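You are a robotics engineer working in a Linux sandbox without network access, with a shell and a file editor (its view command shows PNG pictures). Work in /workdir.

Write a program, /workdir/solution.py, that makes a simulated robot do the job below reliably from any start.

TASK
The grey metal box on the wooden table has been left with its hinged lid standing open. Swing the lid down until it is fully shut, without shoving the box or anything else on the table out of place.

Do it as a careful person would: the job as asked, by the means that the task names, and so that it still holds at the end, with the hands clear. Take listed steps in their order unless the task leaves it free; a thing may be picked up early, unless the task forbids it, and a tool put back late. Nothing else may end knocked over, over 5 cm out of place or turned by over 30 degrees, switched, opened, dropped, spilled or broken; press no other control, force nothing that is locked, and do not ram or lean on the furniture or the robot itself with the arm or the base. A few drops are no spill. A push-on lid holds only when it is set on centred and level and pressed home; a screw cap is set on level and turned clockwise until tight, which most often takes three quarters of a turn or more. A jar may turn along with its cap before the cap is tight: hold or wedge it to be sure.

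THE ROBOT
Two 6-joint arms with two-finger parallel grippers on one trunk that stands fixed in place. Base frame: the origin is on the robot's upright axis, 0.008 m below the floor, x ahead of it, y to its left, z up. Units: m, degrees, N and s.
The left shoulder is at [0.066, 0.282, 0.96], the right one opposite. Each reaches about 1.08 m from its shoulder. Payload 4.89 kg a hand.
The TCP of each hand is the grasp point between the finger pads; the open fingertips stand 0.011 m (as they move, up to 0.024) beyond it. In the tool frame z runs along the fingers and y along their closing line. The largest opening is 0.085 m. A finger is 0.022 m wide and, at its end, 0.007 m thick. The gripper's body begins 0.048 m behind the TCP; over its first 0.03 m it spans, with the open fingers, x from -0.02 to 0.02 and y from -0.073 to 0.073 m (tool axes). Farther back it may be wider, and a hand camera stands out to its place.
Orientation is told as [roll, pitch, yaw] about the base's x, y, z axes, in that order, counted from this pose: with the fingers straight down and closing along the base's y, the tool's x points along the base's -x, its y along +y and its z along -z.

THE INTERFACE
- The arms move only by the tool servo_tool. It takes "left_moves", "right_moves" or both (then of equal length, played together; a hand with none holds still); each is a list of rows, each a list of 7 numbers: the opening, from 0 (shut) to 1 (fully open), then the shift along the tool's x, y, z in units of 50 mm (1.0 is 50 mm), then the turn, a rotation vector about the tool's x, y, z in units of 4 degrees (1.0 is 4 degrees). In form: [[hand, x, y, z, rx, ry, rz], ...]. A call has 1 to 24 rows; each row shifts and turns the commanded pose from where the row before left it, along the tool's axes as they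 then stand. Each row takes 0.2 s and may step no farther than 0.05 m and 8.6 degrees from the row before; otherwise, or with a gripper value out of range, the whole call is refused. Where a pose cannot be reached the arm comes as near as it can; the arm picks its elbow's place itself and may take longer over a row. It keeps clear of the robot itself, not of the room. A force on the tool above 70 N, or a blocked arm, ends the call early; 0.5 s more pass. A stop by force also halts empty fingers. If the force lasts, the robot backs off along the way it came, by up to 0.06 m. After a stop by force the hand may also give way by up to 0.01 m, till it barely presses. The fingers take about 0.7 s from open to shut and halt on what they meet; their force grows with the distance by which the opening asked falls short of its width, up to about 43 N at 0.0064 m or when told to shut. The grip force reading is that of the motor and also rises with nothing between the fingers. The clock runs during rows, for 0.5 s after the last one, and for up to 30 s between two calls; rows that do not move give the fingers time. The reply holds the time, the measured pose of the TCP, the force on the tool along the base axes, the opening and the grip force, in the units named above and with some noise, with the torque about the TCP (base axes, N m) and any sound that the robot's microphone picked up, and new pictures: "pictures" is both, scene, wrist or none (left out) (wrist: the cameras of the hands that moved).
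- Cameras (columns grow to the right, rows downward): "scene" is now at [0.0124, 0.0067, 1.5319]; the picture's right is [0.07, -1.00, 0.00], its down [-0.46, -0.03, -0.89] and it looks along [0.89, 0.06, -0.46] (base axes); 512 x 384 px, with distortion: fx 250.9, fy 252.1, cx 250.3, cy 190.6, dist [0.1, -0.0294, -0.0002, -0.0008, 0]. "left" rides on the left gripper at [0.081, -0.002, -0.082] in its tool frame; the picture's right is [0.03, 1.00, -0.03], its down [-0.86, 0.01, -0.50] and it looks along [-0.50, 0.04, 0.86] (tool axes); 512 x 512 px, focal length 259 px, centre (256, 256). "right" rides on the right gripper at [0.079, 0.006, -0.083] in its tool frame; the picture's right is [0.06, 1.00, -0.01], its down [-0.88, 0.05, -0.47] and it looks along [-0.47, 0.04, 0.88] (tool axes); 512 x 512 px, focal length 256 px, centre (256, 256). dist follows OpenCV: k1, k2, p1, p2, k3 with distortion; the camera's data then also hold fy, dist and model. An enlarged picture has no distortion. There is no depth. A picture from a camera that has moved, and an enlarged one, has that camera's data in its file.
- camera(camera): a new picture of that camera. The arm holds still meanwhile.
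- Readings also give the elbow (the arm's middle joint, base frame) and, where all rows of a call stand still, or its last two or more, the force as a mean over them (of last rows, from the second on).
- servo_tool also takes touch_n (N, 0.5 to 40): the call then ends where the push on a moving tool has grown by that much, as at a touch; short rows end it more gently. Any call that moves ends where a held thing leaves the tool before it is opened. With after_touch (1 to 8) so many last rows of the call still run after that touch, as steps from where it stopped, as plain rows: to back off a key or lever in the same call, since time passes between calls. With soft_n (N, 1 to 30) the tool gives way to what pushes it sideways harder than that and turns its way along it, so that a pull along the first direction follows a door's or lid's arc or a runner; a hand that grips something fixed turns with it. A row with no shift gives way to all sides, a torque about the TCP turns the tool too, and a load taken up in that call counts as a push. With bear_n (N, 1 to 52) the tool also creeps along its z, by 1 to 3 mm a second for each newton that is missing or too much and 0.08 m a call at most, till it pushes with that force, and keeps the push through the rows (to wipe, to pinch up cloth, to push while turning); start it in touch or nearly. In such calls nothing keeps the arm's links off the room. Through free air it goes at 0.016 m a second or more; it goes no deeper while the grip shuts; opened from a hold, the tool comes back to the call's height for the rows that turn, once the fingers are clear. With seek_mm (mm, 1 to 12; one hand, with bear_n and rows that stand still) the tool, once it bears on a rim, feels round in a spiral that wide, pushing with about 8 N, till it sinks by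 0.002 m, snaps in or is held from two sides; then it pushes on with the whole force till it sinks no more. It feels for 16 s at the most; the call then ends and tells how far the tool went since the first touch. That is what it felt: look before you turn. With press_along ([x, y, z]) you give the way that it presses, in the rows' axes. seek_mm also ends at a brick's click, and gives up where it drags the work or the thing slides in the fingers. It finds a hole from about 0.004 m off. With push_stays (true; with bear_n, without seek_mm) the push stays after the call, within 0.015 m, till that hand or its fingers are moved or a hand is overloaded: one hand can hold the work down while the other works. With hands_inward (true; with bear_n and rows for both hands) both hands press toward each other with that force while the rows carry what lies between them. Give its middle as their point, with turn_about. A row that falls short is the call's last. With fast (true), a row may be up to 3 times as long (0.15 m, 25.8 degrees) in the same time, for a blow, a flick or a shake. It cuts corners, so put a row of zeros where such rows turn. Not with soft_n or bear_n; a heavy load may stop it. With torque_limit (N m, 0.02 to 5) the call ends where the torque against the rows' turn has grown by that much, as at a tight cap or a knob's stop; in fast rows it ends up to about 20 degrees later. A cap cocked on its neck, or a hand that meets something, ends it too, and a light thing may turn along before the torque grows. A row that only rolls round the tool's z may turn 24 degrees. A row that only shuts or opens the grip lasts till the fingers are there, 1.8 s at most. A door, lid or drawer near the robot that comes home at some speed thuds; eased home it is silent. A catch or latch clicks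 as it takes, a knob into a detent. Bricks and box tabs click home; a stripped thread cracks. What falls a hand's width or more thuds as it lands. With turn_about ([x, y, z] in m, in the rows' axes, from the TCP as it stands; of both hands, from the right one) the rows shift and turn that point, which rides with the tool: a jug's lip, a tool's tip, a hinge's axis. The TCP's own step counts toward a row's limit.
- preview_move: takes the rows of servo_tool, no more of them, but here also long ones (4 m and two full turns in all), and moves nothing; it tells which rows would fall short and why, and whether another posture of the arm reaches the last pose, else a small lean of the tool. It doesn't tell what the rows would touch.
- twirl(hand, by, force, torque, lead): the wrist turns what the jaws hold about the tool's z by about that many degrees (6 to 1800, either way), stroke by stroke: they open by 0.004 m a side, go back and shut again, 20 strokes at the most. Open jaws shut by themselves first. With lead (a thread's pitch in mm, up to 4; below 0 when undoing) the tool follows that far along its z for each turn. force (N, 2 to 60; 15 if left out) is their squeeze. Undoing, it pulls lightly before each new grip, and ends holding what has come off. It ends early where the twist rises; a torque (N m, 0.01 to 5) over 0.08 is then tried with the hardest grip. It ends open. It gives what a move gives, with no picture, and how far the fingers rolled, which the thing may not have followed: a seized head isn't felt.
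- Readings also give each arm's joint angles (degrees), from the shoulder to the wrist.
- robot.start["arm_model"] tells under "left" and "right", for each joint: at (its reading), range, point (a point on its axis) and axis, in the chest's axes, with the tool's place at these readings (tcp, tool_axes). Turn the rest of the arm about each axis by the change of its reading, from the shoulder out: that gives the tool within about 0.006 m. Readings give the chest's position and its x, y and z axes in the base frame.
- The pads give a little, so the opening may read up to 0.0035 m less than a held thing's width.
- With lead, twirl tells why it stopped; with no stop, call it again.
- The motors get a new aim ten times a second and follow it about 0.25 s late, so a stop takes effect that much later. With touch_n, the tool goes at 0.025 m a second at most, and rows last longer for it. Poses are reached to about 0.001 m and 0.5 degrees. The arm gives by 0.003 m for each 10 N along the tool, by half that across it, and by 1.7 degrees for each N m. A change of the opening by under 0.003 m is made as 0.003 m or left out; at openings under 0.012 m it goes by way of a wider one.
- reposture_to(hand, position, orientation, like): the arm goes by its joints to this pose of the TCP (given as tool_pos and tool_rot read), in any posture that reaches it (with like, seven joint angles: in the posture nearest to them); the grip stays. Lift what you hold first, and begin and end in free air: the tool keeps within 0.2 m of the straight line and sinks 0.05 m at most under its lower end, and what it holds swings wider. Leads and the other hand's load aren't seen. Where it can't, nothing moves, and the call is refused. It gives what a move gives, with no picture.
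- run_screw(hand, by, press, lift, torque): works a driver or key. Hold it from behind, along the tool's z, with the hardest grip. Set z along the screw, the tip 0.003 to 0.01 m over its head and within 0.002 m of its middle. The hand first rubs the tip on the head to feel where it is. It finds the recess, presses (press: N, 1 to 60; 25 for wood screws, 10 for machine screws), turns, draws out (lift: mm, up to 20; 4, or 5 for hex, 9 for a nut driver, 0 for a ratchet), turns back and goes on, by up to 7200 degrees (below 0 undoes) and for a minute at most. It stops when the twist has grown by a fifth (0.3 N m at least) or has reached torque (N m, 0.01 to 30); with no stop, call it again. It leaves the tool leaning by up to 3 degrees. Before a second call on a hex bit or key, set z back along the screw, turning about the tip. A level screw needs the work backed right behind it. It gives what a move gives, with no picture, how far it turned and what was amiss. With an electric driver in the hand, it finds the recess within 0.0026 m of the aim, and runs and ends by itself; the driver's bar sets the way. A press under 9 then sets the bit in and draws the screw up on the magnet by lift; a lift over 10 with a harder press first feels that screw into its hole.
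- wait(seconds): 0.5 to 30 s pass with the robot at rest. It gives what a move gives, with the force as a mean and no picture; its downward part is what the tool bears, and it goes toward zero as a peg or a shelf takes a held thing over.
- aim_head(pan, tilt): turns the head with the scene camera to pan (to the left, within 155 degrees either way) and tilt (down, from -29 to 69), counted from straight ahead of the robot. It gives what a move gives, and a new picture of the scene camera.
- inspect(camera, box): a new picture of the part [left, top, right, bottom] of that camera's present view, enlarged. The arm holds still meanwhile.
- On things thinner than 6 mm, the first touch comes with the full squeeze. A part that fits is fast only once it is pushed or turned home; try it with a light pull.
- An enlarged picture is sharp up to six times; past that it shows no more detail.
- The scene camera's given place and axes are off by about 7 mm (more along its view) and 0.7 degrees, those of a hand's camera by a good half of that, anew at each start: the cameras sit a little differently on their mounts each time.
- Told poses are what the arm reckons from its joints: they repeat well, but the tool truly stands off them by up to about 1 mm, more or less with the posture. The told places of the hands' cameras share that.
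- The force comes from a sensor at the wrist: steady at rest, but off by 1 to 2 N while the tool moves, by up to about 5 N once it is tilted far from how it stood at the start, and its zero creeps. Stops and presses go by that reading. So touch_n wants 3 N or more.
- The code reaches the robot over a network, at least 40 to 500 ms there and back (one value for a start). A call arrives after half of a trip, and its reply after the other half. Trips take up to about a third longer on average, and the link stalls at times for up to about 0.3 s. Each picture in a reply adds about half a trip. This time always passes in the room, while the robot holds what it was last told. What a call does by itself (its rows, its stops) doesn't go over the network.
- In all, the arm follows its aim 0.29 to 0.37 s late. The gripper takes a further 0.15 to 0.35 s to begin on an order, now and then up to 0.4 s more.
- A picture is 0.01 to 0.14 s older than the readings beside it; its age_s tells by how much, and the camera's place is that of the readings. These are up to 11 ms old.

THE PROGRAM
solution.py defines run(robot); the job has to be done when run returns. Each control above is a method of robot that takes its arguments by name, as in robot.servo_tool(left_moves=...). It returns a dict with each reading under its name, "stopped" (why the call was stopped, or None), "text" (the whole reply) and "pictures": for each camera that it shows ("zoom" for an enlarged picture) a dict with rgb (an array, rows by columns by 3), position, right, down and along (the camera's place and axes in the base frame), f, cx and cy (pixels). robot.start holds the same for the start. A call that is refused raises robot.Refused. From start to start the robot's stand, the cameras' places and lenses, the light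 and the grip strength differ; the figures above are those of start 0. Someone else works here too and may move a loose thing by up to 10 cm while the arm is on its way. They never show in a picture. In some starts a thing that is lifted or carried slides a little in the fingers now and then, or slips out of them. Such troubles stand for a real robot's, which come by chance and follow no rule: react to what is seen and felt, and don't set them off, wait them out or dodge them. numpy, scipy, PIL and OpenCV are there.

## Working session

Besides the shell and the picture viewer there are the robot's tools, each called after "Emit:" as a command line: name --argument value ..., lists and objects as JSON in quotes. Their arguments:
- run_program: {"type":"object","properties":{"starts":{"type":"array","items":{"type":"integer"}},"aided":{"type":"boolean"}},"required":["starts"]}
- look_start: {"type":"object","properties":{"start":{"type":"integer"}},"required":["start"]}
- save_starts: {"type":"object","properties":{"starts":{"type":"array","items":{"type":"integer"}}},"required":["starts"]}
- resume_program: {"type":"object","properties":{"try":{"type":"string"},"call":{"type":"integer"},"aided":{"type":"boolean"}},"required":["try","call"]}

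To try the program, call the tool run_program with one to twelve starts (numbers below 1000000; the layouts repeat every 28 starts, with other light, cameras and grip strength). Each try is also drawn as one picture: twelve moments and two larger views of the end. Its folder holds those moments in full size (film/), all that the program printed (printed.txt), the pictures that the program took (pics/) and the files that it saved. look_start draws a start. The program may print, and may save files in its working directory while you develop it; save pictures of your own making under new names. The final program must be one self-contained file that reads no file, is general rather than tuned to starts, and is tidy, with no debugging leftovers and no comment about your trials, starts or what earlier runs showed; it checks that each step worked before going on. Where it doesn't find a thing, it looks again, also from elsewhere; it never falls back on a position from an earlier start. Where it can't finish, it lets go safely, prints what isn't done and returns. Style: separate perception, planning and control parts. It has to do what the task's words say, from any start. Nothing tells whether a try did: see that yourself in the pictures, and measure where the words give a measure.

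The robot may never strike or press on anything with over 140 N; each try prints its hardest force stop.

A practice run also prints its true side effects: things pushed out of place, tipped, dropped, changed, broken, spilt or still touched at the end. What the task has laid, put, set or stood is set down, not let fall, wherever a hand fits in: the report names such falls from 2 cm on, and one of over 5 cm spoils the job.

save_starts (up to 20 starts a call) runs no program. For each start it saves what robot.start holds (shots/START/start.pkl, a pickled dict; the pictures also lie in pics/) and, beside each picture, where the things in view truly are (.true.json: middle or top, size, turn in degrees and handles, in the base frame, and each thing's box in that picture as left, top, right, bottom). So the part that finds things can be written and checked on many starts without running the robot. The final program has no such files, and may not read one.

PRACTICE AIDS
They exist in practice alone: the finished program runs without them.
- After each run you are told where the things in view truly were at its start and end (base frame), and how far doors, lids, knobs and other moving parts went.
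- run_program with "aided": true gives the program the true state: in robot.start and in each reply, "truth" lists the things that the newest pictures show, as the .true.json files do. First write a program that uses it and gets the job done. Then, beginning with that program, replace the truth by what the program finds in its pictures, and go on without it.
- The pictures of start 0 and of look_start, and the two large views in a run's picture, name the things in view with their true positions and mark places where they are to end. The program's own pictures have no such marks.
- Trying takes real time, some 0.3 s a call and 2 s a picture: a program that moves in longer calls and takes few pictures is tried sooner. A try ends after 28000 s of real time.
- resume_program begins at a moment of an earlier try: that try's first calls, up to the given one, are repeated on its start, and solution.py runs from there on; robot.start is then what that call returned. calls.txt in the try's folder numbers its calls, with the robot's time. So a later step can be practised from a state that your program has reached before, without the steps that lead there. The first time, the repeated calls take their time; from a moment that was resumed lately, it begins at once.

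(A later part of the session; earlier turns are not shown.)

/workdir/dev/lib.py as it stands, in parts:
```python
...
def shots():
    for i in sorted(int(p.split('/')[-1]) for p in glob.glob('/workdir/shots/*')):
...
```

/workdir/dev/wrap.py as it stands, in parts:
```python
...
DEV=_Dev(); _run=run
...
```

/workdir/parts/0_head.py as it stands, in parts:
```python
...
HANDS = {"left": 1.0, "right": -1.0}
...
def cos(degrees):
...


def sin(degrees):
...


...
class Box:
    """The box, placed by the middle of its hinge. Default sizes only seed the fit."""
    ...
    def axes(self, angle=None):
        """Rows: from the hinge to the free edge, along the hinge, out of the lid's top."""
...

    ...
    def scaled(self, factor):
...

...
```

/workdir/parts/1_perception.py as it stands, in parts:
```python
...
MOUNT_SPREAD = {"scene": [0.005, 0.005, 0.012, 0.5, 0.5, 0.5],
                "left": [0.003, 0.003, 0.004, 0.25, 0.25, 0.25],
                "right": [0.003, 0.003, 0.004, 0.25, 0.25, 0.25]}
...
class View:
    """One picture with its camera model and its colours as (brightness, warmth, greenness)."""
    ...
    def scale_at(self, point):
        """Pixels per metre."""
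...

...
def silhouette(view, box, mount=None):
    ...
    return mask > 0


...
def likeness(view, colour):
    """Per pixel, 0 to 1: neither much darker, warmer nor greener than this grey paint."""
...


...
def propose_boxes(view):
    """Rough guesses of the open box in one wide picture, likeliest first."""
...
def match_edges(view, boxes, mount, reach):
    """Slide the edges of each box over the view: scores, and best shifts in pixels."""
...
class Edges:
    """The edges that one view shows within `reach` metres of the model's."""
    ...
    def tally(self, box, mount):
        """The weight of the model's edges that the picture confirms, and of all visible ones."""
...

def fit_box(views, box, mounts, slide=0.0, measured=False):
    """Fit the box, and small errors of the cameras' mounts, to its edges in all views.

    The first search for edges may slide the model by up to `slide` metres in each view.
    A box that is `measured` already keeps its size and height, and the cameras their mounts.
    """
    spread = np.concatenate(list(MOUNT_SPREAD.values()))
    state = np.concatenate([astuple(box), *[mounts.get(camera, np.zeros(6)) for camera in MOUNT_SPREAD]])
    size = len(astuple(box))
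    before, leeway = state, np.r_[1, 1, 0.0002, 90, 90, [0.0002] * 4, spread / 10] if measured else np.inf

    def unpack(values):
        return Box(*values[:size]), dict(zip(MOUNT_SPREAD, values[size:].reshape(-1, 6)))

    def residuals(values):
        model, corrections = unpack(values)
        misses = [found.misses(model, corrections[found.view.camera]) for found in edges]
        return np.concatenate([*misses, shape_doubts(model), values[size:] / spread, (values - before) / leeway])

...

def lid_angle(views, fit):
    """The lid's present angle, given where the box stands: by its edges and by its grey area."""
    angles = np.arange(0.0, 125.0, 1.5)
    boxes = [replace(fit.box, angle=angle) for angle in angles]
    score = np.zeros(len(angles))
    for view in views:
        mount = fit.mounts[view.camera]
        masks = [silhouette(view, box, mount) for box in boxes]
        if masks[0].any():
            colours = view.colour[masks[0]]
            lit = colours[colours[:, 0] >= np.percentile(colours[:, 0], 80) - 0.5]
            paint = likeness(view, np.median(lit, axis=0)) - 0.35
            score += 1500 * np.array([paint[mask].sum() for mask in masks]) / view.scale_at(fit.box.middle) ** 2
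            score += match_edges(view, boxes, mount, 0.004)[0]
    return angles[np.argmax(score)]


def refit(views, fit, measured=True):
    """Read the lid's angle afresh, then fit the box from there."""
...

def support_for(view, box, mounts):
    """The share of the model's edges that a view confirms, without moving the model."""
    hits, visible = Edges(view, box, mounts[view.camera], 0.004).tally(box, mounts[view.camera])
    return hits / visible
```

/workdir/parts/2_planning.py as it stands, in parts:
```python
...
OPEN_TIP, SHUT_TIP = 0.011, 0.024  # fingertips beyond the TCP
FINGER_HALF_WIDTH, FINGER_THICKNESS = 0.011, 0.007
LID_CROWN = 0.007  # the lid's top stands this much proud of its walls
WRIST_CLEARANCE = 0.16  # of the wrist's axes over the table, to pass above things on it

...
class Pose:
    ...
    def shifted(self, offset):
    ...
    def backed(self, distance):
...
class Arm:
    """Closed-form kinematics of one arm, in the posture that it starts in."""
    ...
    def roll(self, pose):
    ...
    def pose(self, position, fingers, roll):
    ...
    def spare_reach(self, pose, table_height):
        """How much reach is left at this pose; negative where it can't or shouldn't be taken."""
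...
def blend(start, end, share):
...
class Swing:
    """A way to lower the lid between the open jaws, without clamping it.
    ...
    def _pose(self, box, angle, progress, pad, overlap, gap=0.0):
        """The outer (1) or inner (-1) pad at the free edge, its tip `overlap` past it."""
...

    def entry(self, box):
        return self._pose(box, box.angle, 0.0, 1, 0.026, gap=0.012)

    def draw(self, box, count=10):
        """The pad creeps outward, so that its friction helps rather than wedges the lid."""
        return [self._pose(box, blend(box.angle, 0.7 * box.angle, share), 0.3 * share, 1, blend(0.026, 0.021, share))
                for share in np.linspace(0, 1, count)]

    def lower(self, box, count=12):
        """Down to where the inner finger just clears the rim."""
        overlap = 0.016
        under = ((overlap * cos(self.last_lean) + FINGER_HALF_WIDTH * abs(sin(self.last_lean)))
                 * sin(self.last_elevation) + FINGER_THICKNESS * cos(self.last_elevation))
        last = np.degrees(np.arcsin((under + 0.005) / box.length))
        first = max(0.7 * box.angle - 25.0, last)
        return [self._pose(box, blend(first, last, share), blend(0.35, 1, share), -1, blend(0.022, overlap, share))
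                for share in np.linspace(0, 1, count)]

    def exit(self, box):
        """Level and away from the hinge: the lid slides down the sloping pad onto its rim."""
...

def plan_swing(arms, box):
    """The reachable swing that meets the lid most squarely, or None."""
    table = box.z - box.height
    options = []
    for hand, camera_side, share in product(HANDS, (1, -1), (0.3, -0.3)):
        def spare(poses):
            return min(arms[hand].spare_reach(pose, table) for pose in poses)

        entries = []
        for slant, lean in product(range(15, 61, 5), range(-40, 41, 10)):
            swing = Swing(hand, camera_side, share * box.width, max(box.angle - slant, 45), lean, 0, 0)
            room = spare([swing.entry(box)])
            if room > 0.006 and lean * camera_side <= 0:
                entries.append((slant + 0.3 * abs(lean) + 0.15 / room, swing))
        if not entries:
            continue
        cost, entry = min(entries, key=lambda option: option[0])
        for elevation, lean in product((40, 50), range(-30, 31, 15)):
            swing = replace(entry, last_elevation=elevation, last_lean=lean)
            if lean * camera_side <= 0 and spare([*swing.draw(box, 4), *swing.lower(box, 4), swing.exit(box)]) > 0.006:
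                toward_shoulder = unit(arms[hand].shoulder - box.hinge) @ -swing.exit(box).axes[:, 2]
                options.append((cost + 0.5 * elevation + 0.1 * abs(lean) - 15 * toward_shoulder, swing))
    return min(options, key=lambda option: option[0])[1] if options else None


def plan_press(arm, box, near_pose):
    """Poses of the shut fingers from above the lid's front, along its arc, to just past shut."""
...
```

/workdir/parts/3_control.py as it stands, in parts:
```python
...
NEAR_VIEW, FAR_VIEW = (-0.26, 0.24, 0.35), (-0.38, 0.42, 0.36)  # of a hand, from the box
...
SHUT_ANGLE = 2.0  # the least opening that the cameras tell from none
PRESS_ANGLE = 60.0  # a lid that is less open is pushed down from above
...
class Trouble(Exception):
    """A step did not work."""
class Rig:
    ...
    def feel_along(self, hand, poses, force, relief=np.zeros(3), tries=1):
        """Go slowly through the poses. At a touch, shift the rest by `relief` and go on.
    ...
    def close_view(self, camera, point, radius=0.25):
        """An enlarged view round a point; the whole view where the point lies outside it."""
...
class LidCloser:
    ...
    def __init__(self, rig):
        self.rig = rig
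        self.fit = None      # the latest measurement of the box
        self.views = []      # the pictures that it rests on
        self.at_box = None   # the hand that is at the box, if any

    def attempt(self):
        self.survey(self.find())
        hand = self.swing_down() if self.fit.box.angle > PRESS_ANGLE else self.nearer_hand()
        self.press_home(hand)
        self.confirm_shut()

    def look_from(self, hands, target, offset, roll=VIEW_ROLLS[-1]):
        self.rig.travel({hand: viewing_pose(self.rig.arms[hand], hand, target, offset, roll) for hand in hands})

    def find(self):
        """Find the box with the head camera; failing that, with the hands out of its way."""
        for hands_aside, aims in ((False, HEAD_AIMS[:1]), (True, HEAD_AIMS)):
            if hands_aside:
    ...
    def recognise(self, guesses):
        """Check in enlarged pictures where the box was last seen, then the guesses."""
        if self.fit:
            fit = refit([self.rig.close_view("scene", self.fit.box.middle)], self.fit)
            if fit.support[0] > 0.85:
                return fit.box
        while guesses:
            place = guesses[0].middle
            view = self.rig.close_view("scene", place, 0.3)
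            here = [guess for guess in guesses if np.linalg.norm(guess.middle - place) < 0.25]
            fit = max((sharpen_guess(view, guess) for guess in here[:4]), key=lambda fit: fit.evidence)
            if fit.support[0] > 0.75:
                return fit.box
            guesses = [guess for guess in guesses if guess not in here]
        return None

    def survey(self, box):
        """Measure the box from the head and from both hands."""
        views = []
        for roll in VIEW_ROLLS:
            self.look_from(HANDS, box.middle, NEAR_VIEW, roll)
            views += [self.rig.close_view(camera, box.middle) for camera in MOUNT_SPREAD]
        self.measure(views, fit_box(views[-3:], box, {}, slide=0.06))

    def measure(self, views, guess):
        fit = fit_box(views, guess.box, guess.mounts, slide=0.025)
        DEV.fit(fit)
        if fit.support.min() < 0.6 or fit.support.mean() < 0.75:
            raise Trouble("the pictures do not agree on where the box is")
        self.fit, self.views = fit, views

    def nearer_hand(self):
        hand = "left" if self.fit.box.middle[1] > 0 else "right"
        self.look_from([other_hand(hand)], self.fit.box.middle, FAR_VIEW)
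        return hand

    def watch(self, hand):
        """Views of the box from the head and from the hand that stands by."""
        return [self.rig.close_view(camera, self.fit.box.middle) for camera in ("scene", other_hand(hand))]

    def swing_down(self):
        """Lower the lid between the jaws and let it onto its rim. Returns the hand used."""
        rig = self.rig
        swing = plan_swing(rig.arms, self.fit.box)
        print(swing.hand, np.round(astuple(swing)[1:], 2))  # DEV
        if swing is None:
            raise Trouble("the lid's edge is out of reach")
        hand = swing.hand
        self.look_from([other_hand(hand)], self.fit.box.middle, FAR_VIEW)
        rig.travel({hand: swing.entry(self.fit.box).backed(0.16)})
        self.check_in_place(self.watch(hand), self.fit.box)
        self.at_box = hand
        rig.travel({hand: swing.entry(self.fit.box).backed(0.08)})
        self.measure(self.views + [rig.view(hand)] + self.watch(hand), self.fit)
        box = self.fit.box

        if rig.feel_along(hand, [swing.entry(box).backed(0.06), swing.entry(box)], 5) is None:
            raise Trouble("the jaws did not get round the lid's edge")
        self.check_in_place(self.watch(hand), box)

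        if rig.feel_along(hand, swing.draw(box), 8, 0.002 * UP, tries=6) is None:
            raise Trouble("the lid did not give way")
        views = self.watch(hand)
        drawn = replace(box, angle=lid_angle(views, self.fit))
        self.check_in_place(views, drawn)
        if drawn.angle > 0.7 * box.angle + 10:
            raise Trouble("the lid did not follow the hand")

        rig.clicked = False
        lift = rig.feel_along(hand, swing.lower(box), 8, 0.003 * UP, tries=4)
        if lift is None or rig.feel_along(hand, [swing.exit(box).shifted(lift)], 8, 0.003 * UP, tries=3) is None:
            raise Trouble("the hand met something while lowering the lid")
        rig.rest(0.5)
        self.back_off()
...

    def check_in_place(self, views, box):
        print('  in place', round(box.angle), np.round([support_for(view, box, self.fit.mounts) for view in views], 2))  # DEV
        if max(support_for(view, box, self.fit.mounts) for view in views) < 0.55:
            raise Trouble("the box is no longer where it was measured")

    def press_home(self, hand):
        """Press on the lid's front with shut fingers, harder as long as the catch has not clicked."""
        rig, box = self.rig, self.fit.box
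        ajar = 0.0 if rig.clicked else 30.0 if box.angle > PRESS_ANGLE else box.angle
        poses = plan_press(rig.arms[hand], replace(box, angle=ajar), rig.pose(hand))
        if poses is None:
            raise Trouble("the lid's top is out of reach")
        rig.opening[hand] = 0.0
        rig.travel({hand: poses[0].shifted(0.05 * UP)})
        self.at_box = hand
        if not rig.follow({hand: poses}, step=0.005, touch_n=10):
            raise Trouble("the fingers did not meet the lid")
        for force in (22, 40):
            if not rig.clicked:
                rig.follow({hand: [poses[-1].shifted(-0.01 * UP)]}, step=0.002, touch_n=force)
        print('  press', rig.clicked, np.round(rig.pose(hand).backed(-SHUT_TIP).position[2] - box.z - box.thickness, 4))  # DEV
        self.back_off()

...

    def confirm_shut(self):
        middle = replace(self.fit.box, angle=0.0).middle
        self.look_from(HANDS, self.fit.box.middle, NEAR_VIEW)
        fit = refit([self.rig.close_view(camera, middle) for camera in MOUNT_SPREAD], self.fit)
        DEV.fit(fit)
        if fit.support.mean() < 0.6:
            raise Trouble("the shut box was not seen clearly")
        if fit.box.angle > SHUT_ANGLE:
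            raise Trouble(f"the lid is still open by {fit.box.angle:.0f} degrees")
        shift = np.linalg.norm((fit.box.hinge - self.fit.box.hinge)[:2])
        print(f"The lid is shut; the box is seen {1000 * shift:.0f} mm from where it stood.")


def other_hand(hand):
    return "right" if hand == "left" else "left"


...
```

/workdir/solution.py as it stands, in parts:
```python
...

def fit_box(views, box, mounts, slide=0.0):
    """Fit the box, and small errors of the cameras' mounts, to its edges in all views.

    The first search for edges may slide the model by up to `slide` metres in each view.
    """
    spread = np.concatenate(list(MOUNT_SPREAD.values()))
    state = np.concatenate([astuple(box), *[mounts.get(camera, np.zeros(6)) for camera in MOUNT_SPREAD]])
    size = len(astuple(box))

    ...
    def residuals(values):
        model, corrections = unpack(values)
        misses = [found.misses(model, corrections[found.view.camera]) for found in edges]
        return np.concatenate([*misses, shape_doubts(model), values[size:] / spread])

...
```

```bash
cd /workdir && python - <<'E'
import re
def sub(path,old,new):
    s=open(path).read(); assert s.count(old)==1,(path,old,s.count(old)); open(path,'w').write(s.replace(old,new))
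P='parts/1_perception.py'
sub(P,'def fit_box(views, box, mounts, slide=0.0, measured=False):','def fit_box(views, box, mounts, slide=0.0):')
sub(P,'''    A box that is `measured` already keeps its size and height, and the cameras their mounts.
''','')
sub(P,'''    before, leeway = state, np.r_[1, 1, 0.0002, 90, 90, [0.0002] * 4, spread / 10] if measured else np.inf
''','')
sub(P,', values[size:] / spread, (values - before) / leeway])',', values[size:] / spread])')
s=open(P).read(); s=s[:s.index('def lid_angle(')]+'''def support_for(view, box, mounts):
    """The share of the model's edges that a view confirms, without moving the model."""
    hits, visible = Edges(view, box, mounts[view.camera], 0.004).tally(box, mounts[view.camera])
    return hits / visible


def lid_angle(views, fit):
    """The lid's present angle, given where the box stands: roughly by its grey area, then by its edges."""
    boxes = [replace(fit.box, angle=angle) for angle in np.arange(0.0, 125.0, 1.5)]
    score = np.zeros(len(boxes))
    for view in views:
        mount = fit.mounts[view.camera]
        masks = [silhouette(view, box, mount) for box in boxes]
        if masks[0].any():
            colours = view.colour[masks[0]]
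            lit = colours[colours[:, 0] >= np.percentile(colours[:, 0], 80) - 0.5]
            paint = likeness(view, np.median(lit, axis=0)) - 0.35
            score += 1500 * np.array([paint[mask].sum() for mask in masks]) / view.scale_at(fit.box.middle) ** 2
            score += match_edges(view, boxes, mount, 0.004)[0]
    rough = boxes[np.argmax(score)].angle
    return max((box for box in boxes if abs(box.angle - rough) < 12),
               key=lambda box: sum(support_for(view, box, fit.mounts) for view in views)).angle


def settle_fit(views, guess):
    """The best fit to all views, tried from several sizes since a wall's foot can pass for its rim."""
    fit = fit_box(views, guess.box, guess.mounts, slide=0.025)
    box = replace(fit.box, angle=lid_angle(views, fit))
    fits = [fit_box(views, box.scaled(factor), fit.mounts, slide=0.015) for factor in (0.96, 1.0, 1.03)]
    return max([fit, *fits], key=lambda fit: fit.evidence)


'''
open(P,'w').write(s)

P='parts/2_planning.py'
sub(P,'''FINGER_HALF_WIDTH, FINGER_THICKNESS = 0.011, 0.007
''','''FINGER_HALF_WIDTH, FINGER_THICKNESS = 0.011, 0.007
PALM_DEPTH, PALM_HALF_WIDTH = 0.048, 0.02  # the gripper's body, behind and beside the TCP
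''')
sub(P,'''    def entry(self, box):
        return self._pose(box, box.angle, 0.0, 1, 0.026, gap=0.012)
''','''    def overlap(self, box):
        """How far the outer fingertip may pass the free edge while the lid's rim clears the palm."""
        rim = ((box.thickness + LID_CROWN) * sin(box.angle - self.first_elevation)
               + PALM_HALF_WIDTH * abs(sin(self.first_lean))) / cos(self.first_lean)
        return min(0.026, OPEN_TIP + PALM_DEPTH - rim - 0.005)

    def entry(self, box):
        return self._pose(box, box.angle, 0.0, 1, self.overlap(box), gap=0.012)
''')
sub(P,'''        return [self._pose(box, blend(box.angle, 0.7 * box.angle, share), 0.3 * share, 1, blend(0.026, 0.021, share))
                for share in np.linspace(0, 1, count)]''','''        return [self._pose(box, box.angle * blend(1, DRAWN_SHARE, share), 0.3 * share, 1, self.overlap(box) - 0.005 * share)
                for share in np.linspace(0, 1, count)]''')
sub(P,'first = max(0.7 * box.angle - 25.0, last)','first = max(DRAWN_SHARE * box.angle - 25.0, last)')
sub(P,'''WRIST_CLEARANCE =''','''DRAWN_SHARE = 0.7  # of its opening that is left when the lid is well past its balance point
WRIST_CLEARANCE =''')
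sub(P,'''def plan_swing(arms, box):
    """The reachable swing that meets the lid most squarely, or None."""''','''def plan_swings(arms, box):
    """The reachable swings, first those that meet the lid most squarely."""''')
sub(P,'''            room = spare([swing.entry(box)])
            if room > 0.006 and lean * camera_side <= 0:
                entries.append((slant + 0.3 * abs(lean) + 0.15 / room, swing))''','''            room, overlap = spare([swing.entry(box)]), swing.overlap(box)
            if room > 0.006 and overlap > 0.019 and lean * camera_side <= 0:
                entries.append((slant + 0.3 * abs(lean) + 0.15 / room - 2000 * overlap, swing))''')
sub(P,'''    return min(options, key=lambda option: option[0])[1] if options else None''','''    return [swing for _, swing in sorted(options, key=lambda option: option[0])]''')

P='parts/3_control.py'
sub(P,'''        self.at_box = None   # the hand that is at the box, if any

    def attempt(self):
        self.survey(self.find())
        hand = self.swing_down() if self.fit.box.angle > PRESS_ANGLE else self.nearer_hand()
        self.press_home(hand)
        self.confirm_shut()
''','''        self.at_box = None   # the hand that is at the box, if any
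        self.entries = 0     # how often the jaws have gone for the lid's edge

    def attempt(self):
        box = self.look_again() if self.fit else None
        if box is None or box.angle > PRESS_ANGLE:
            box = self.survey(box or self.find())
        if box.angle > PRESS_ANGLE:
            hand = self.swing_down()
            self.press_home(hand, 0.0 if self.rig.clicked else 30.0)
        else:
            self.press_home(self.nearer_hand(), box.angle)
        self.confirm_shut()
''')
sub(P,'''        """Check in enlarged pictures where the box was last seen, then the guesses."""
        if self.fit:
            fit = refit([self.rig.close_view("scene", self.fit.box.middle)], self.fit)
            if fit.support[0] > 0.85:
                return fit.box
''','''        """The first of the guesses that an enlarged picture bears out, or None."""
''')
sub(P,'''        self.measure(views, fit_box(views[-3:], box, {}, slide=0.06))

    def measure(self, views, guess):
        fit = fit_box(views, guess.box, guess.mounts, slide=0.025)
''','''        return self.measure(views, fit_box(views[-3:], box, {}, slide=0.06))

    def measure(self, views, guess):
        fit = settle_fit(views, guess)
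''')
sub(P,'''        self.fit, self.views = fit, views
''','''        self.fit, self.views = fit, views
        return fit.box

    def look_again(self):
        """With both hands clear: the box with its lid's present angle, or None where it has moved."""
        middle = self.fit.box.middle
        self.look_from(HANDS, middle, NEAR_VIEW)
        views = [self.rig.close_view(camera, middle) for camera in MOUNT_SPREAD]
        box = replace(self.fit.box, angle=lid_angle(views, self.fit))
        return box if self.is_in_place(views, box) else None
''')
sub(P,'''        swing = plan_swing(rig.arms, self.fit.box)
        print(swing.hand, np.round(astuple(swing)[1:], 2))  # DEV
        if swing is None:
            raise Trouble("the lid's edge is out of reach")
        hand = swing.hand
''','''        swings = plan_swings(rig.arms, self.fit.box)
        if not swings:
            raise Trouble("the lid's edge is out of reach")
        swing = swings[self.entries // 2 % len(swings)]  # each gets two tries
        print(swing.hand, np.round(astuple(swing)[1:], 2).tolist(), round(swing.overlap(self.fit.box), 4))  # DEV
        hand = swing.hand
''')
sub(P,'''        self.measure(self.views + [rig.view(hand)] + self.watch(hand), self.fit)
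        box = self.fit.box

        if rig.feel_along(hand, [swing.entry(box).backed(0.06), swing.entry(box)], 5) is None:
''','''        box = self.measure(self.views + [rig.view(hand)] + self.watch(hand), self.fit)

        self.entries += 1
        entry = swing.entry(box)
        short = rig.feel_along(hand, [entry.backed(0.06), entry], 5, -0.004 * entry.axes[:, 2], tries=3)
        if short is None:
''')
sub(P,'rig.feel_along(hand, swing.draw(box), 8,','rig.feel_along(hand, [pose.shifted(short) for pose in swing.draw(box)], 8,')
sub(P,'0.7 * box.angle + 10','DRAWN_SHARE * box.angle + 10')
sub(P,'''    def check_in_place(self, views, box):
        print('  in place', round(box.angle), np.round([support_for(view, box, self.fit.mounts) for view in views], 2))  # DEV
        if max(support_for(view, box, self.fit.mounts) for view in views) < 0.55:
''','''    def is_in_place(self, views, box):
        print('  in place', round(box.angle), np.round([support_for(view, box, self.fit.mounts) for view in views], 2))  # DEV
        return max(support_for(view, box, self.fit.mounts) for view in views) > 0.68

    def check_in_place(self, views, box):
        if not self.is_in_place(views, box):
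''')
sub(P,'def press_home(self, hand):','def press_home(self, hand, ajar):')
sub(P,'''        ajar = 0.0 if rig.clicked else 30.0 if box.angle > PRESS_ANGLE else box.angle
''','')
s=open(P).read(); a=s.index('    def confirm_shut'); b=s.index('def other_hand')
s=s[:a]+'''    def confirm_shut(self):
        box = self.look_again()
        if box is None:
            raise Trouble("the shut box was not seen where it stood")
        if box.angle > SHUT_ANGLE:
            raise Trouble(f"the lid is still open by {box.angle:.0f} degrees")
        print("The lid is shut, the box stands where it stood and the hands are clear.")


'''+s[b:]
open(P,'w').write(s)
E
cd dev; cat > t_plan.py <<'E'
from lib import *
rng=np.random.default_rng(0); ok=[]
for i,st,t in shots():
    if i>=28: break
    arms={h:Arm(st,h) for h in HANDS}; L=t[3]*.978; b=Box(*t[0],t[1],t[2],L*1.47,L,L*.272,L*.135); t0=time.time(); S=plan_swings(arms,b); s=S[0]; a=arms[s.hand]
    P=[s.entry(b),*s.draw(b),*s.lower(b),s.exit(b)]
    pr=plan_press(a,replace(b,angle=0),P[-1])
    far=max([d for d in np.arange(0,.11,.01) if plan_swings(arms,replace(b,x=b.x+d))])
    print(i,round(b.yaw),len(S),s.hand,np.array(astuple(s)[1:]),'ov %.3f'%s.overlap(b),round(a.spare_reach(P[0],.79),3),[round(a.roll(p)) for p in (P[0],P[-1],pr[0])],'far %.2f'%far)
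E
python t_plan.py
cat > t_coarse.py <<'E'
from lib import *
for i,st,t in shots():
    t0=time.time(); v=View('scene',st['pictures']['scene']); P=propose_boxes(v)
    good=[k for k,b in enumerate(P) if np.linalg.norm(b.hinge-t[0])<.06 and cos(b.yaw-t[1])>cos(18)]
    if not good or good[0]: print(i,len(P),good,[(np.round((b.hinge-t[0])*1000).tolist(),round(b.yaw-t[1])) for b in P[:3]],round(time.time()-t0,2))
E
python t_coarse.py
```

```text
0 -29 31 right [  1.     -0.071  90.    -40.     40.    -15.   ] ov 0.026 0.034 [134, 132, 143] far 0.06
1 45 16 left [-1.     0.075 90.    10.    40.    15.   ] ov 0.026 0.033 [-137, -141, -154] far 0.10
2 17 28 left [-1.     0.073 90.    40.    40.    15.   ] ov 0.026 0.034 [-112, -113, -125] far 0.10
3 33 38 left [-1.    0.07 90.   20.   40.   15.  ] ov 0.026 0.045 [-132, -134, -147] far 0.10
4 -66 13 right [-1.   -0.08 90.    0.   40.    0.  ] ov 0.026 0.069 [-17, 18, -3] far 0.10
5 -61 16 right [-1.    -0.078 90.     0.    40.     0.   ] ov 0.026 0.051 [-21, 12, -8] far 0.10
6 11 39 left [-1.     0.078 90.    40.    40.    15.   ] ov 0.026 0.027 [-110, -112, -125] far 0.10
7 55 21 left [-1.     0.072 90.    10.    40.    30.   ] ov 0.026 0.053 [-153, -148, -166] far 0.10
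8 56 19 left [-1.     0.073 90.    10.    40.    30.   ] ov 0.026 0.042 [-155, -150, 13] far 0.10
9 12 22 left [-1.     0.072 90.    40.    40.     0.   ] ov 0.026 0.022 [-97, -107, -113] far 0.10
10 5 33 right [ 1.    -0.075 65.     0.    40.     0.   ] ov 0.026 0.029 [94, 95, 101] far 0.09
11 29 11 left [-1.     0.079 90.    30.    40.    15.   ] ov 0.026 0.045 [-121, -124, -136] far 0.10
12 14 23 left [-1.     0.075 80.    30.    40.    15.   ] ov 0.026 0.022 [-110, -112, -124] far 0.09
13 18 16 left [-1.     0.077 90.    40.    40.    15.   ] ov 0.026 0.026 [-105, -108, -120] far 0.10
14 -12 11 right [  1.     -0.079  65.    -20.     40.    -15.   ] ov 0.025 0.016 [109, 111, 124] far 0.05
15 9 27 left [-1.    0.07 80.   30.   40.   15.  ] ov 0.026 0.018 [-104, -106, -117] far 0.09
16 20 34 left [-1.     0.076 90.    40.    40.    15.   ] ov 0.026 0.023 [-123, -123, -133] far 0.07
17 20 32 left [-1.    0.07 90.   20.   40.   15.  ] ov 0.026 0.038 [-113, -115, -126] far 0.10
18 -7 16 right [  1.     -0.075  65.    -20.     40.      0.   ] ov 0.026 0.022 [97, 102, 109] far 0.06
19 -5 27 left [-1.     0.071 60.    10.    40.     0.   ] ov 0.026 0.021 [-93, -96, -102] far 0.05
20 38 25 left [-1.     0.074 90.    30.    40.    15.   ] ov 0.026 0.05 [-140, -142, -151] far 0.09
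21 -29 11 right [  1.     -0.079  90.    -40.     40.    -15.   ] ov 0.026 0.028 [126, 126, 137] far 0.07
22 23 34 left [-1.     0.081 90.    40.    40.    15.   ] ov 0.026 0.049 [-124, -125, -139] far 0.10
23 -23 33 right [  1.    -0.07  90.   -30.    40.   -15.  ] ov 0.026 0.037 [126, 126, 140] far 0.10
24 27 11 left [-1.     0.072 90.    40.    40.    15.   ] ov 0.026 0.03 [-128, -126, -138] far 0.07
25 13 17 right [ 1.    -0.079 45.     0.    40.     0.   ] ov 0.026 0.008 [88, 87, 92] far 0.01
26 -46 24 right [  1.     -0.078  90.    -10.     40.    -15.   ] ov 0.026 0.032 [143, 150, 157] far 0.10
27 -59 26 right [-1.   -0.07 90.    0.   40.    0.  ] ov 0.026 0.031 [-18, 13, -7] far 0.10
22 34 [] [([117.0, 38.0, -5.0], -191), ([-157.0, -48.0, -5.0], -179), ([61.0, 30.0, -5.0], 1)] 0.37
42 14 [1, 2] [([95.0, 3.0, 0.0], 180), ([40.0, 1.0, 0.0], 0), ([-44.0, 4.0, 0.0], -12)] 0.16
46 12 [1] [([112.0, -27.0, -15.0], 175), ([47.0, -25.0, -15.0], -5), ([-159.0, 14.0, -15.0], 163)] 0.06
49 18 [1] [([119.0, -18.0, -17.0], 5), ([28.0, 2.0, -17.0], -7), ([195.0, -27.0, -17.0], 197)] 0.15
50 19 [1] [([116.0, 12.0, -5.0], -191), ([-15.0, -14.0, -5.0], 1), ([63.0, 10.0, -5.0], -35)] 0.41
74 17 [] [([160.0, -8.0, -15.0], 175), ([100.0, -9.0, -15.0], -5), ([-128.0, 20.0, -15.0], -161)] 0.25
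77 26 [] [([84.0, -24.0, -17.0], 5), ([143.0, -41.0, -17.0], 197), ([-19.0, -9.0, -17.0], -19)] 0.38
78 15 [1] [([80.0, -17.0, -5.0], -191), ([4.0, -19.0, -5.0], 1), ([-203.0, -87.0, -5.0], -179)] 0.24
81 11 [1] [([103.0, -5.0, -13.0], -193), ([42.0, -7.0, -13.0], -1), ([-175.0, -55.0, -13.0], -169)] 0.19
95 26 [] [([113.0, 34.0, -11.0], -185), ([52.0, 28.0, -11.0], 7), ([-143.0, -81.0, -11.0], -173)] 0.36
```

```bash
cd /workdir/dev && cat > t_a.py <<'E'
from lib import *
for i,st,t in shots():
    if i%28!=25: continue
    arms={h:Arm(st,h) for h in HANDS}; L=t[3]*.978; b=Box(*t[0],t[1],t[2],L*1.47,L,L*.272,L*.135)
    print(i,np.array(astuple(b)),len(plan_swings(arms,b)))
    if i!=25: continue
    print(vars(arms['left']))
    for h,cs,sh in (('left',-1,.3),('right',1,-.3),('right',1,.3)):
        print(h,cs,sh)
        for sl in range(40,76,5):
            print(sl,' '.join('%6.3f/%2.0f'%(arms[h].spare_reach(s.entry(b),b.z-b.height),1000*s.overlap(b)) for s in [Swing(h,cs,sh*b.width,105-sl,l,0,0) for l in range(-40,41,10)]))
import collections
D=collections.defaultdict(list)
for i,st,t in shots(): D[i%28].append((t[0][:2].round(3).tolist(),round(t[1]),round(t[3],3)))
for k in (25,19,18,14,0): print(k,D[k])
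E
python t_a.py | sed 's/np.float64//g'
```

```text
25 [  0.98   -0.045   0.863  12.653 105.      0.264   0.18    0.049   0.024] 17
{'shoulder': array([0.06, 0.42, 0.96]), 'span': (0.8169878139650024), 'side_offset': (-0.1340143953605756), 'wrist_offset': (0.10001067461467109), 'hand_length': (0.2420800640109024), 'roll_limit': 175.0}
left -1 0.3
40 -0.166/11 -0.132/19 -0.104/25 -0.078/26 -0.055/26 -0.034/26 -0.015/25  0.002/19  0.016/11
45 -0.153/ 8 -0.119/17 -0.090/23 -0.064/26 -0.041/26 -0.020/26 -0.002/23  0.014/17  0.027/ 8
50 -0.141/ 6 -0.106/15 -0.077/21 -0.051/26 -0.028/26 -0.008/26  0.010/21  0.026/15  0.037/ 6
55 -0.129/ 4 -0.094/13 -0.065/19 -0.040/24 -0.017/26  0.003/24  0.021/19  0.036/13  0.046/ 4
60 -0.119/ 2 -0.084/11 -0.055/18 -0.030/23 -0.009/26  0.012/23  0.030/18  0.044/11  0.054/ 2
65 -1.000/ 0 -0.075/10 -0.047/17 -0.023/22 -0.002/26  0.019/22  0.037/17  0.051/10  0.060/ 0
70 -1.000/-1 -0.069/ 9 -0.042/15 -0.018/21  0.003/25  0.024/21  0.042/15  0.055/ 9  0.064/-1
75 -1.000/-2 -0.065/ 8 -0.039/15 -0.016/20  0.005/24  0.027/20  0.045/15  0.058/ 8  0.066/-2
right 1 -0.3
40 -0.053/11 -0.048/19 -0.046/25 -0.045/26 -0.048/26 -0.053/26 -0.060/25 -0.069/19 -0.080/11
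45 -0.038/ 8 -0.032/17 -0.029/23 -0.029/26 -0.031/26 -0.036/26 -0.044/23 -0.054/17 -0.067/ 8
50 -0.024/ 6 -0.017/15 -0.014/21 -0.014/26 -0.016/26 -0.022/26 -0.030/21 -0.041/15 -0.056/ 6
55 -0.013/ 4 -0.005/13 -0.000/19 -0.000/24 -0.003/26 -0.009/24 -0.017/19 -0.030/13 -0.045/ 4
60 -0.003/ 2  0.006/11  0.011/18  0.011/23  0.008/26  0.003/23 -0.006/18 -0.020/11 -0.037/ 2
65  0.005/ 0  0.014/10  0.020/17  0.021/22  0.017/26  0.012/22  0.002/17 -0.013/10 -0.031/ 0
70  0.009/-1  0.020/ 9  0.027/15  0.028/21  0.023/25  0.019/21  0.008/15 -0.007/ 9 -0.027/-1
75  0.011/-2  0.023/ 8  0.030/15  0.032/20  0.028/24  0.023/20  0.012/15 -0.005/ 8 -0.026/-2
right 1 0.3
40 -0.056/11 -0.057/19 -0.061/25 -0.066/26 -0.075/26 -0.085/26 -0.098/25 -0.112/19 -0.129/11
45 -0.042/ 8 -0.042/17 -0.045/23 -0.050/26 -0.058/26 -0.069/26 -0.082/23 -0.098/17 -0.116/ 8
50 -0.030/ 6 -0.029/15 -0.031/21 -0.036/26 -0.044/26 -0.055/26 -0.068/21 -0.084/15 -0.104/ 6
55 -0.019/ 4 -0.017/13 -0.018/19 -0.023/24 -0.031/26 -0.042/24 -0.056/19 -0.073/13 -0.093/ 4
60 -0.010/ 2 -0.007/11 -0.007/18 -0.012/23 -0.021/26 -0.031/23 -0.046/18 -0.063/11 -0.084/ 2
65 -0.004/ 0  0.001/10  0.002/17 -0.003/22 -0.013/26 -0.023/22 -0.037/17 -0.056/10 -0.078/ 0
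70  0.001/-1  0.007/ 9  0.008/15  0.003/21 -0.006/25 -0.017/21 -0.032/15 -0.051/ 9 -0.074/-1
75  0.002/-2  0.010/ 8  0.012/15  0.007/20 -0.003/24 -0.013/20 -0.029/15 -0.049/ 8 -0.073/-2
53 [  0.98   -0.045   0.863  12.653 105.      0.264   0.18    0.049   0.024] 17
81 [  0.98   -0.045   0.863  12.653 105.      0.264   0.18    0.049   0.024] 17
25 [([0.98, -0.045], 13, (0.184)), ([0.98, -0.045], 13, (0.184)), ([0.98, -0.045], 13, (0.184))]
19 [([0.954, 0.047], -5, (0.164)), ([0.954, 0.047], -5, (0.164)), ([0.954, 0.047], -5, (0.164))]
18 [([0.981, -0.133], -7, (0.175)), ([0.981, -0.132], -7, (0.175)), ([0.981, -0.132], -7, (0.175))]
14 [([0.97, -0.017], -12, (0.184)), ([0.97, -0.017], -12, (0.184)), ([0.97, -0.017], -12, (0.184)), ([0.97, -0.017], -12, (0.184))]
0 [([0.953, 0.044], -29, (0.165)), ([0.953, 0.044], -29, (0.165)), ([0.953, 0.044], -29, (0.165)), ([0.953, 0.044], -29, (0.165))]
```

```bash
cd /workdir && python - <<'E'
def sub(path,old,new):
    s=open(path).read(); assert s.count(old)==1,(path,old,s.count(old)); open(path,'w').write(s.replace(old,new))
P='parts/2_planning.py'
sub(P,'''    def entry(self, box):
''','''    def hook_depth(self, box):
        """How far down the lid's back the outer fingertip reaches at first."""
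        past_edge = self.overlap(box) * cos(self.first_lean) + FINGER_HALF_WIDTH * abs(sin(self.first_lean))
        return past_edge * cos(box.angle - self.first_elevation)

    def entry(self, box):
''')
sub(P,'''        for slant, lean in product(range(15, 61, 5), range(-40, 41, 10)):
            swing = Swing(hand, camera_side, share * box.width, max(box.angle - slant, 45), lean, 0, 0)
            room, overlap = spare([swing.entry(box)]), swing.overlap(box)
            if room > 0.006 and overlap > 0.019 and lean * camera_side <= 0:
                entries.append((slant + 0.3 * abs(lean) + 0.15 / room - 2000 * overlap, swing))''','''        for slant, lean in product(range(15, 66, 5), range(0, 41, 10)):
            swing = Swing(hand, camera_side, share * box.width, max(box.angle - slant, 40), -camera_side * lean, 0, 0)
            room, depth = spare([swing.entry(box)]), swing.hook_depth(box)
            if room > 0.004 and depth > 0.009 and swing.overlap(box) > 0.014:
                entries.append((slant + 0.3 * lean + 0.15 / room + 0.5 / depth, swing))''')
sub(P,'''        for elevation, lean in product((40, 50), range(-30, 31, 15)):
            swing = replace(entry, last_elevation=elevation, last_lean=lean)
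            if lean * camera_side <= 0 and spare([*swing.draw(box, 4), *swing.lower(box, 4), swing.exit(box)]) > 0.006:''','''        for elevation, lean in product((40, 50), (0, 15, 30)):
            swing = replace(entry, last_elevation=elevation, last_lean=-camera_side * lean)
            if spare([*swing.draw(box, 4), *swing.lower(box, 4), swing.exit(box)]) > 0.004:''')
sub(P,'0.1 * abs(lean) - 15','0.1 * lean - 15')
sub(P,'''    """The reachable swings, first those that meet the lid most squarely."""''','''    """The reachable swings, first those that meet the lid most squarely.

    The hand only leans the way that raises its camera.
    """''')
E
cd dev; python t_plan.py; cd ..; cat parts/*.py dev/wrap.py > solution.py
```

```text
0 -29 31 right [  1.     -0.071  90.    -40.     40.    -15.   ] ov 0.026 0.034 [134, 132, 143] far 0.08
1 45 16 left [-1.     0.075 90.    10.    40.    15.   ] ov 0.026 0.033 [-137, -141, -154] far 0.10
2 17 28 left [-1.     0.073 90.    40.    40.    15.   ] ov 0.026 0.034 [-112, -113, -125] far 0.10
3 33 38 left [-1.    0.07 90.   20.   40.   15.  ] ov 0.026 0.045 [-132, -134, -147] far 0.10
4 -66 13 right [-1.   -0.08 90.    0.   40.    0.  ] ov 0.026 0.069 [-17, 18, -3] far 0.10
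5 -61 17 right [-1.    -0.078 90.     0.    40.     0.   ] ov 0.026 0.051 [-21, 12, -8] far 0.10
6 11 39 left [-1.     0.078 90.    40.    40.    15.   ] ov 0.026 0.027 [-110, -112, -125] far 0.10
7 55 21 left [-1.     0.072 90.    10.    40.    30.   ] ov 0.026 0.053 [-153, -148, -166] far 0.10
8 56 19 left [-1.     0.073 90.    10.    40.    30.   ] ov 0.026 0.042 [-155, -150, 13] far 0.10
9 12 22 left [-1.     0.072 90.    40.    40.     0.   ] ov 0.026 0.022 [-97, -107, -113] far 0.10
10 5 33 right [  1.     -0.075  70.    -10.     40.      0.   ] ov 0.026 0.019 [92, 95, 101] far 0.09
11 29 16 left [-1.     0.079 90.    30.    40.    15.   ] ov 0.026 0.045 [-121, -124, -136] far 0.10
12 14 28 left [-1.     0.075 85.    40.    40.    15.   ] ov 0.024 0.024 [-110, -112, -124] far 0.09
13 18 16 left [-1.     0.077 90.    40.    40.    15.   ] ov 0.026 0.026 [-105, -108, -120] far 0.10
14 -12 23 right [  1.     -0.079  70.    -30.     40.    -15.   ] ov 0.022 0.017 [108, 111, 124] far 0.06
15 9 27 left [-1.    0.07 85.   40.   40.   15.  ] ov 0.024 0.016 [-103, -106, -117] far 0.10
16 20 34 left [-1.     0.076 90.    40.    40.    15.   ] ov 0.026 0.023 [-123, -123, -133] far 0.08
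17 20 37 left [-1.    0.07 90.   20.   40.   15.  ] ov 0.026 0.038 [-113, -115, -126] far 0.10
18 -7 16 right [  1.     -0.075  65.    -20.     40.      0.   ] ov 0.026 0.022 [97, 102, 109] far 0.07
19 -5 33 left [-1.     0.071 60.    10.    40.     0.   ] ov 0.026 0.021 [-93, -96, -102] far 0.06
20 38 25 left [-1.     0.074 90.    30.    40.    15.   ] ov 0.026 0.05 [-140, -142, -151] far 0.10
21 -29 11 right [  1.     -0.079  90.    -40.     40.    -15.   ] ov 0.026 0.028 [126, 126, 137] far 0.08
22 23 34 left [-1.     0.081 90.    30.    40.    15.   ] ov 0.026 0.024 [-123, -125, -139] far 0.10
23 -23 38 right [  1.    -0.07  90.   -30.    40.   -15.  ] ov 0.026 0.037 [126, 126, 140] far 0.10
24 27 11 left [-1.     0.072 90.    40.    40.    15.   ] ov 0.026 0.03 [-128, -126, -138] far 0.09
25 13 17 left [-1.     0.079 60.    30.    40.    15.   ] ov 0.017 0.014 [-111, -114, -126] far 0.02
26 -46 24 right [  1.     -0.078  90.    -10.     40.    -15.   ] ov 0.026 0.032 [143, 150, 157] far 0.10
27 -59 26 right [-1.   -0.07 90.    0.   40.    0.  ] ov 0.026 0.031 [-18, 13, -7] far 0.10
```

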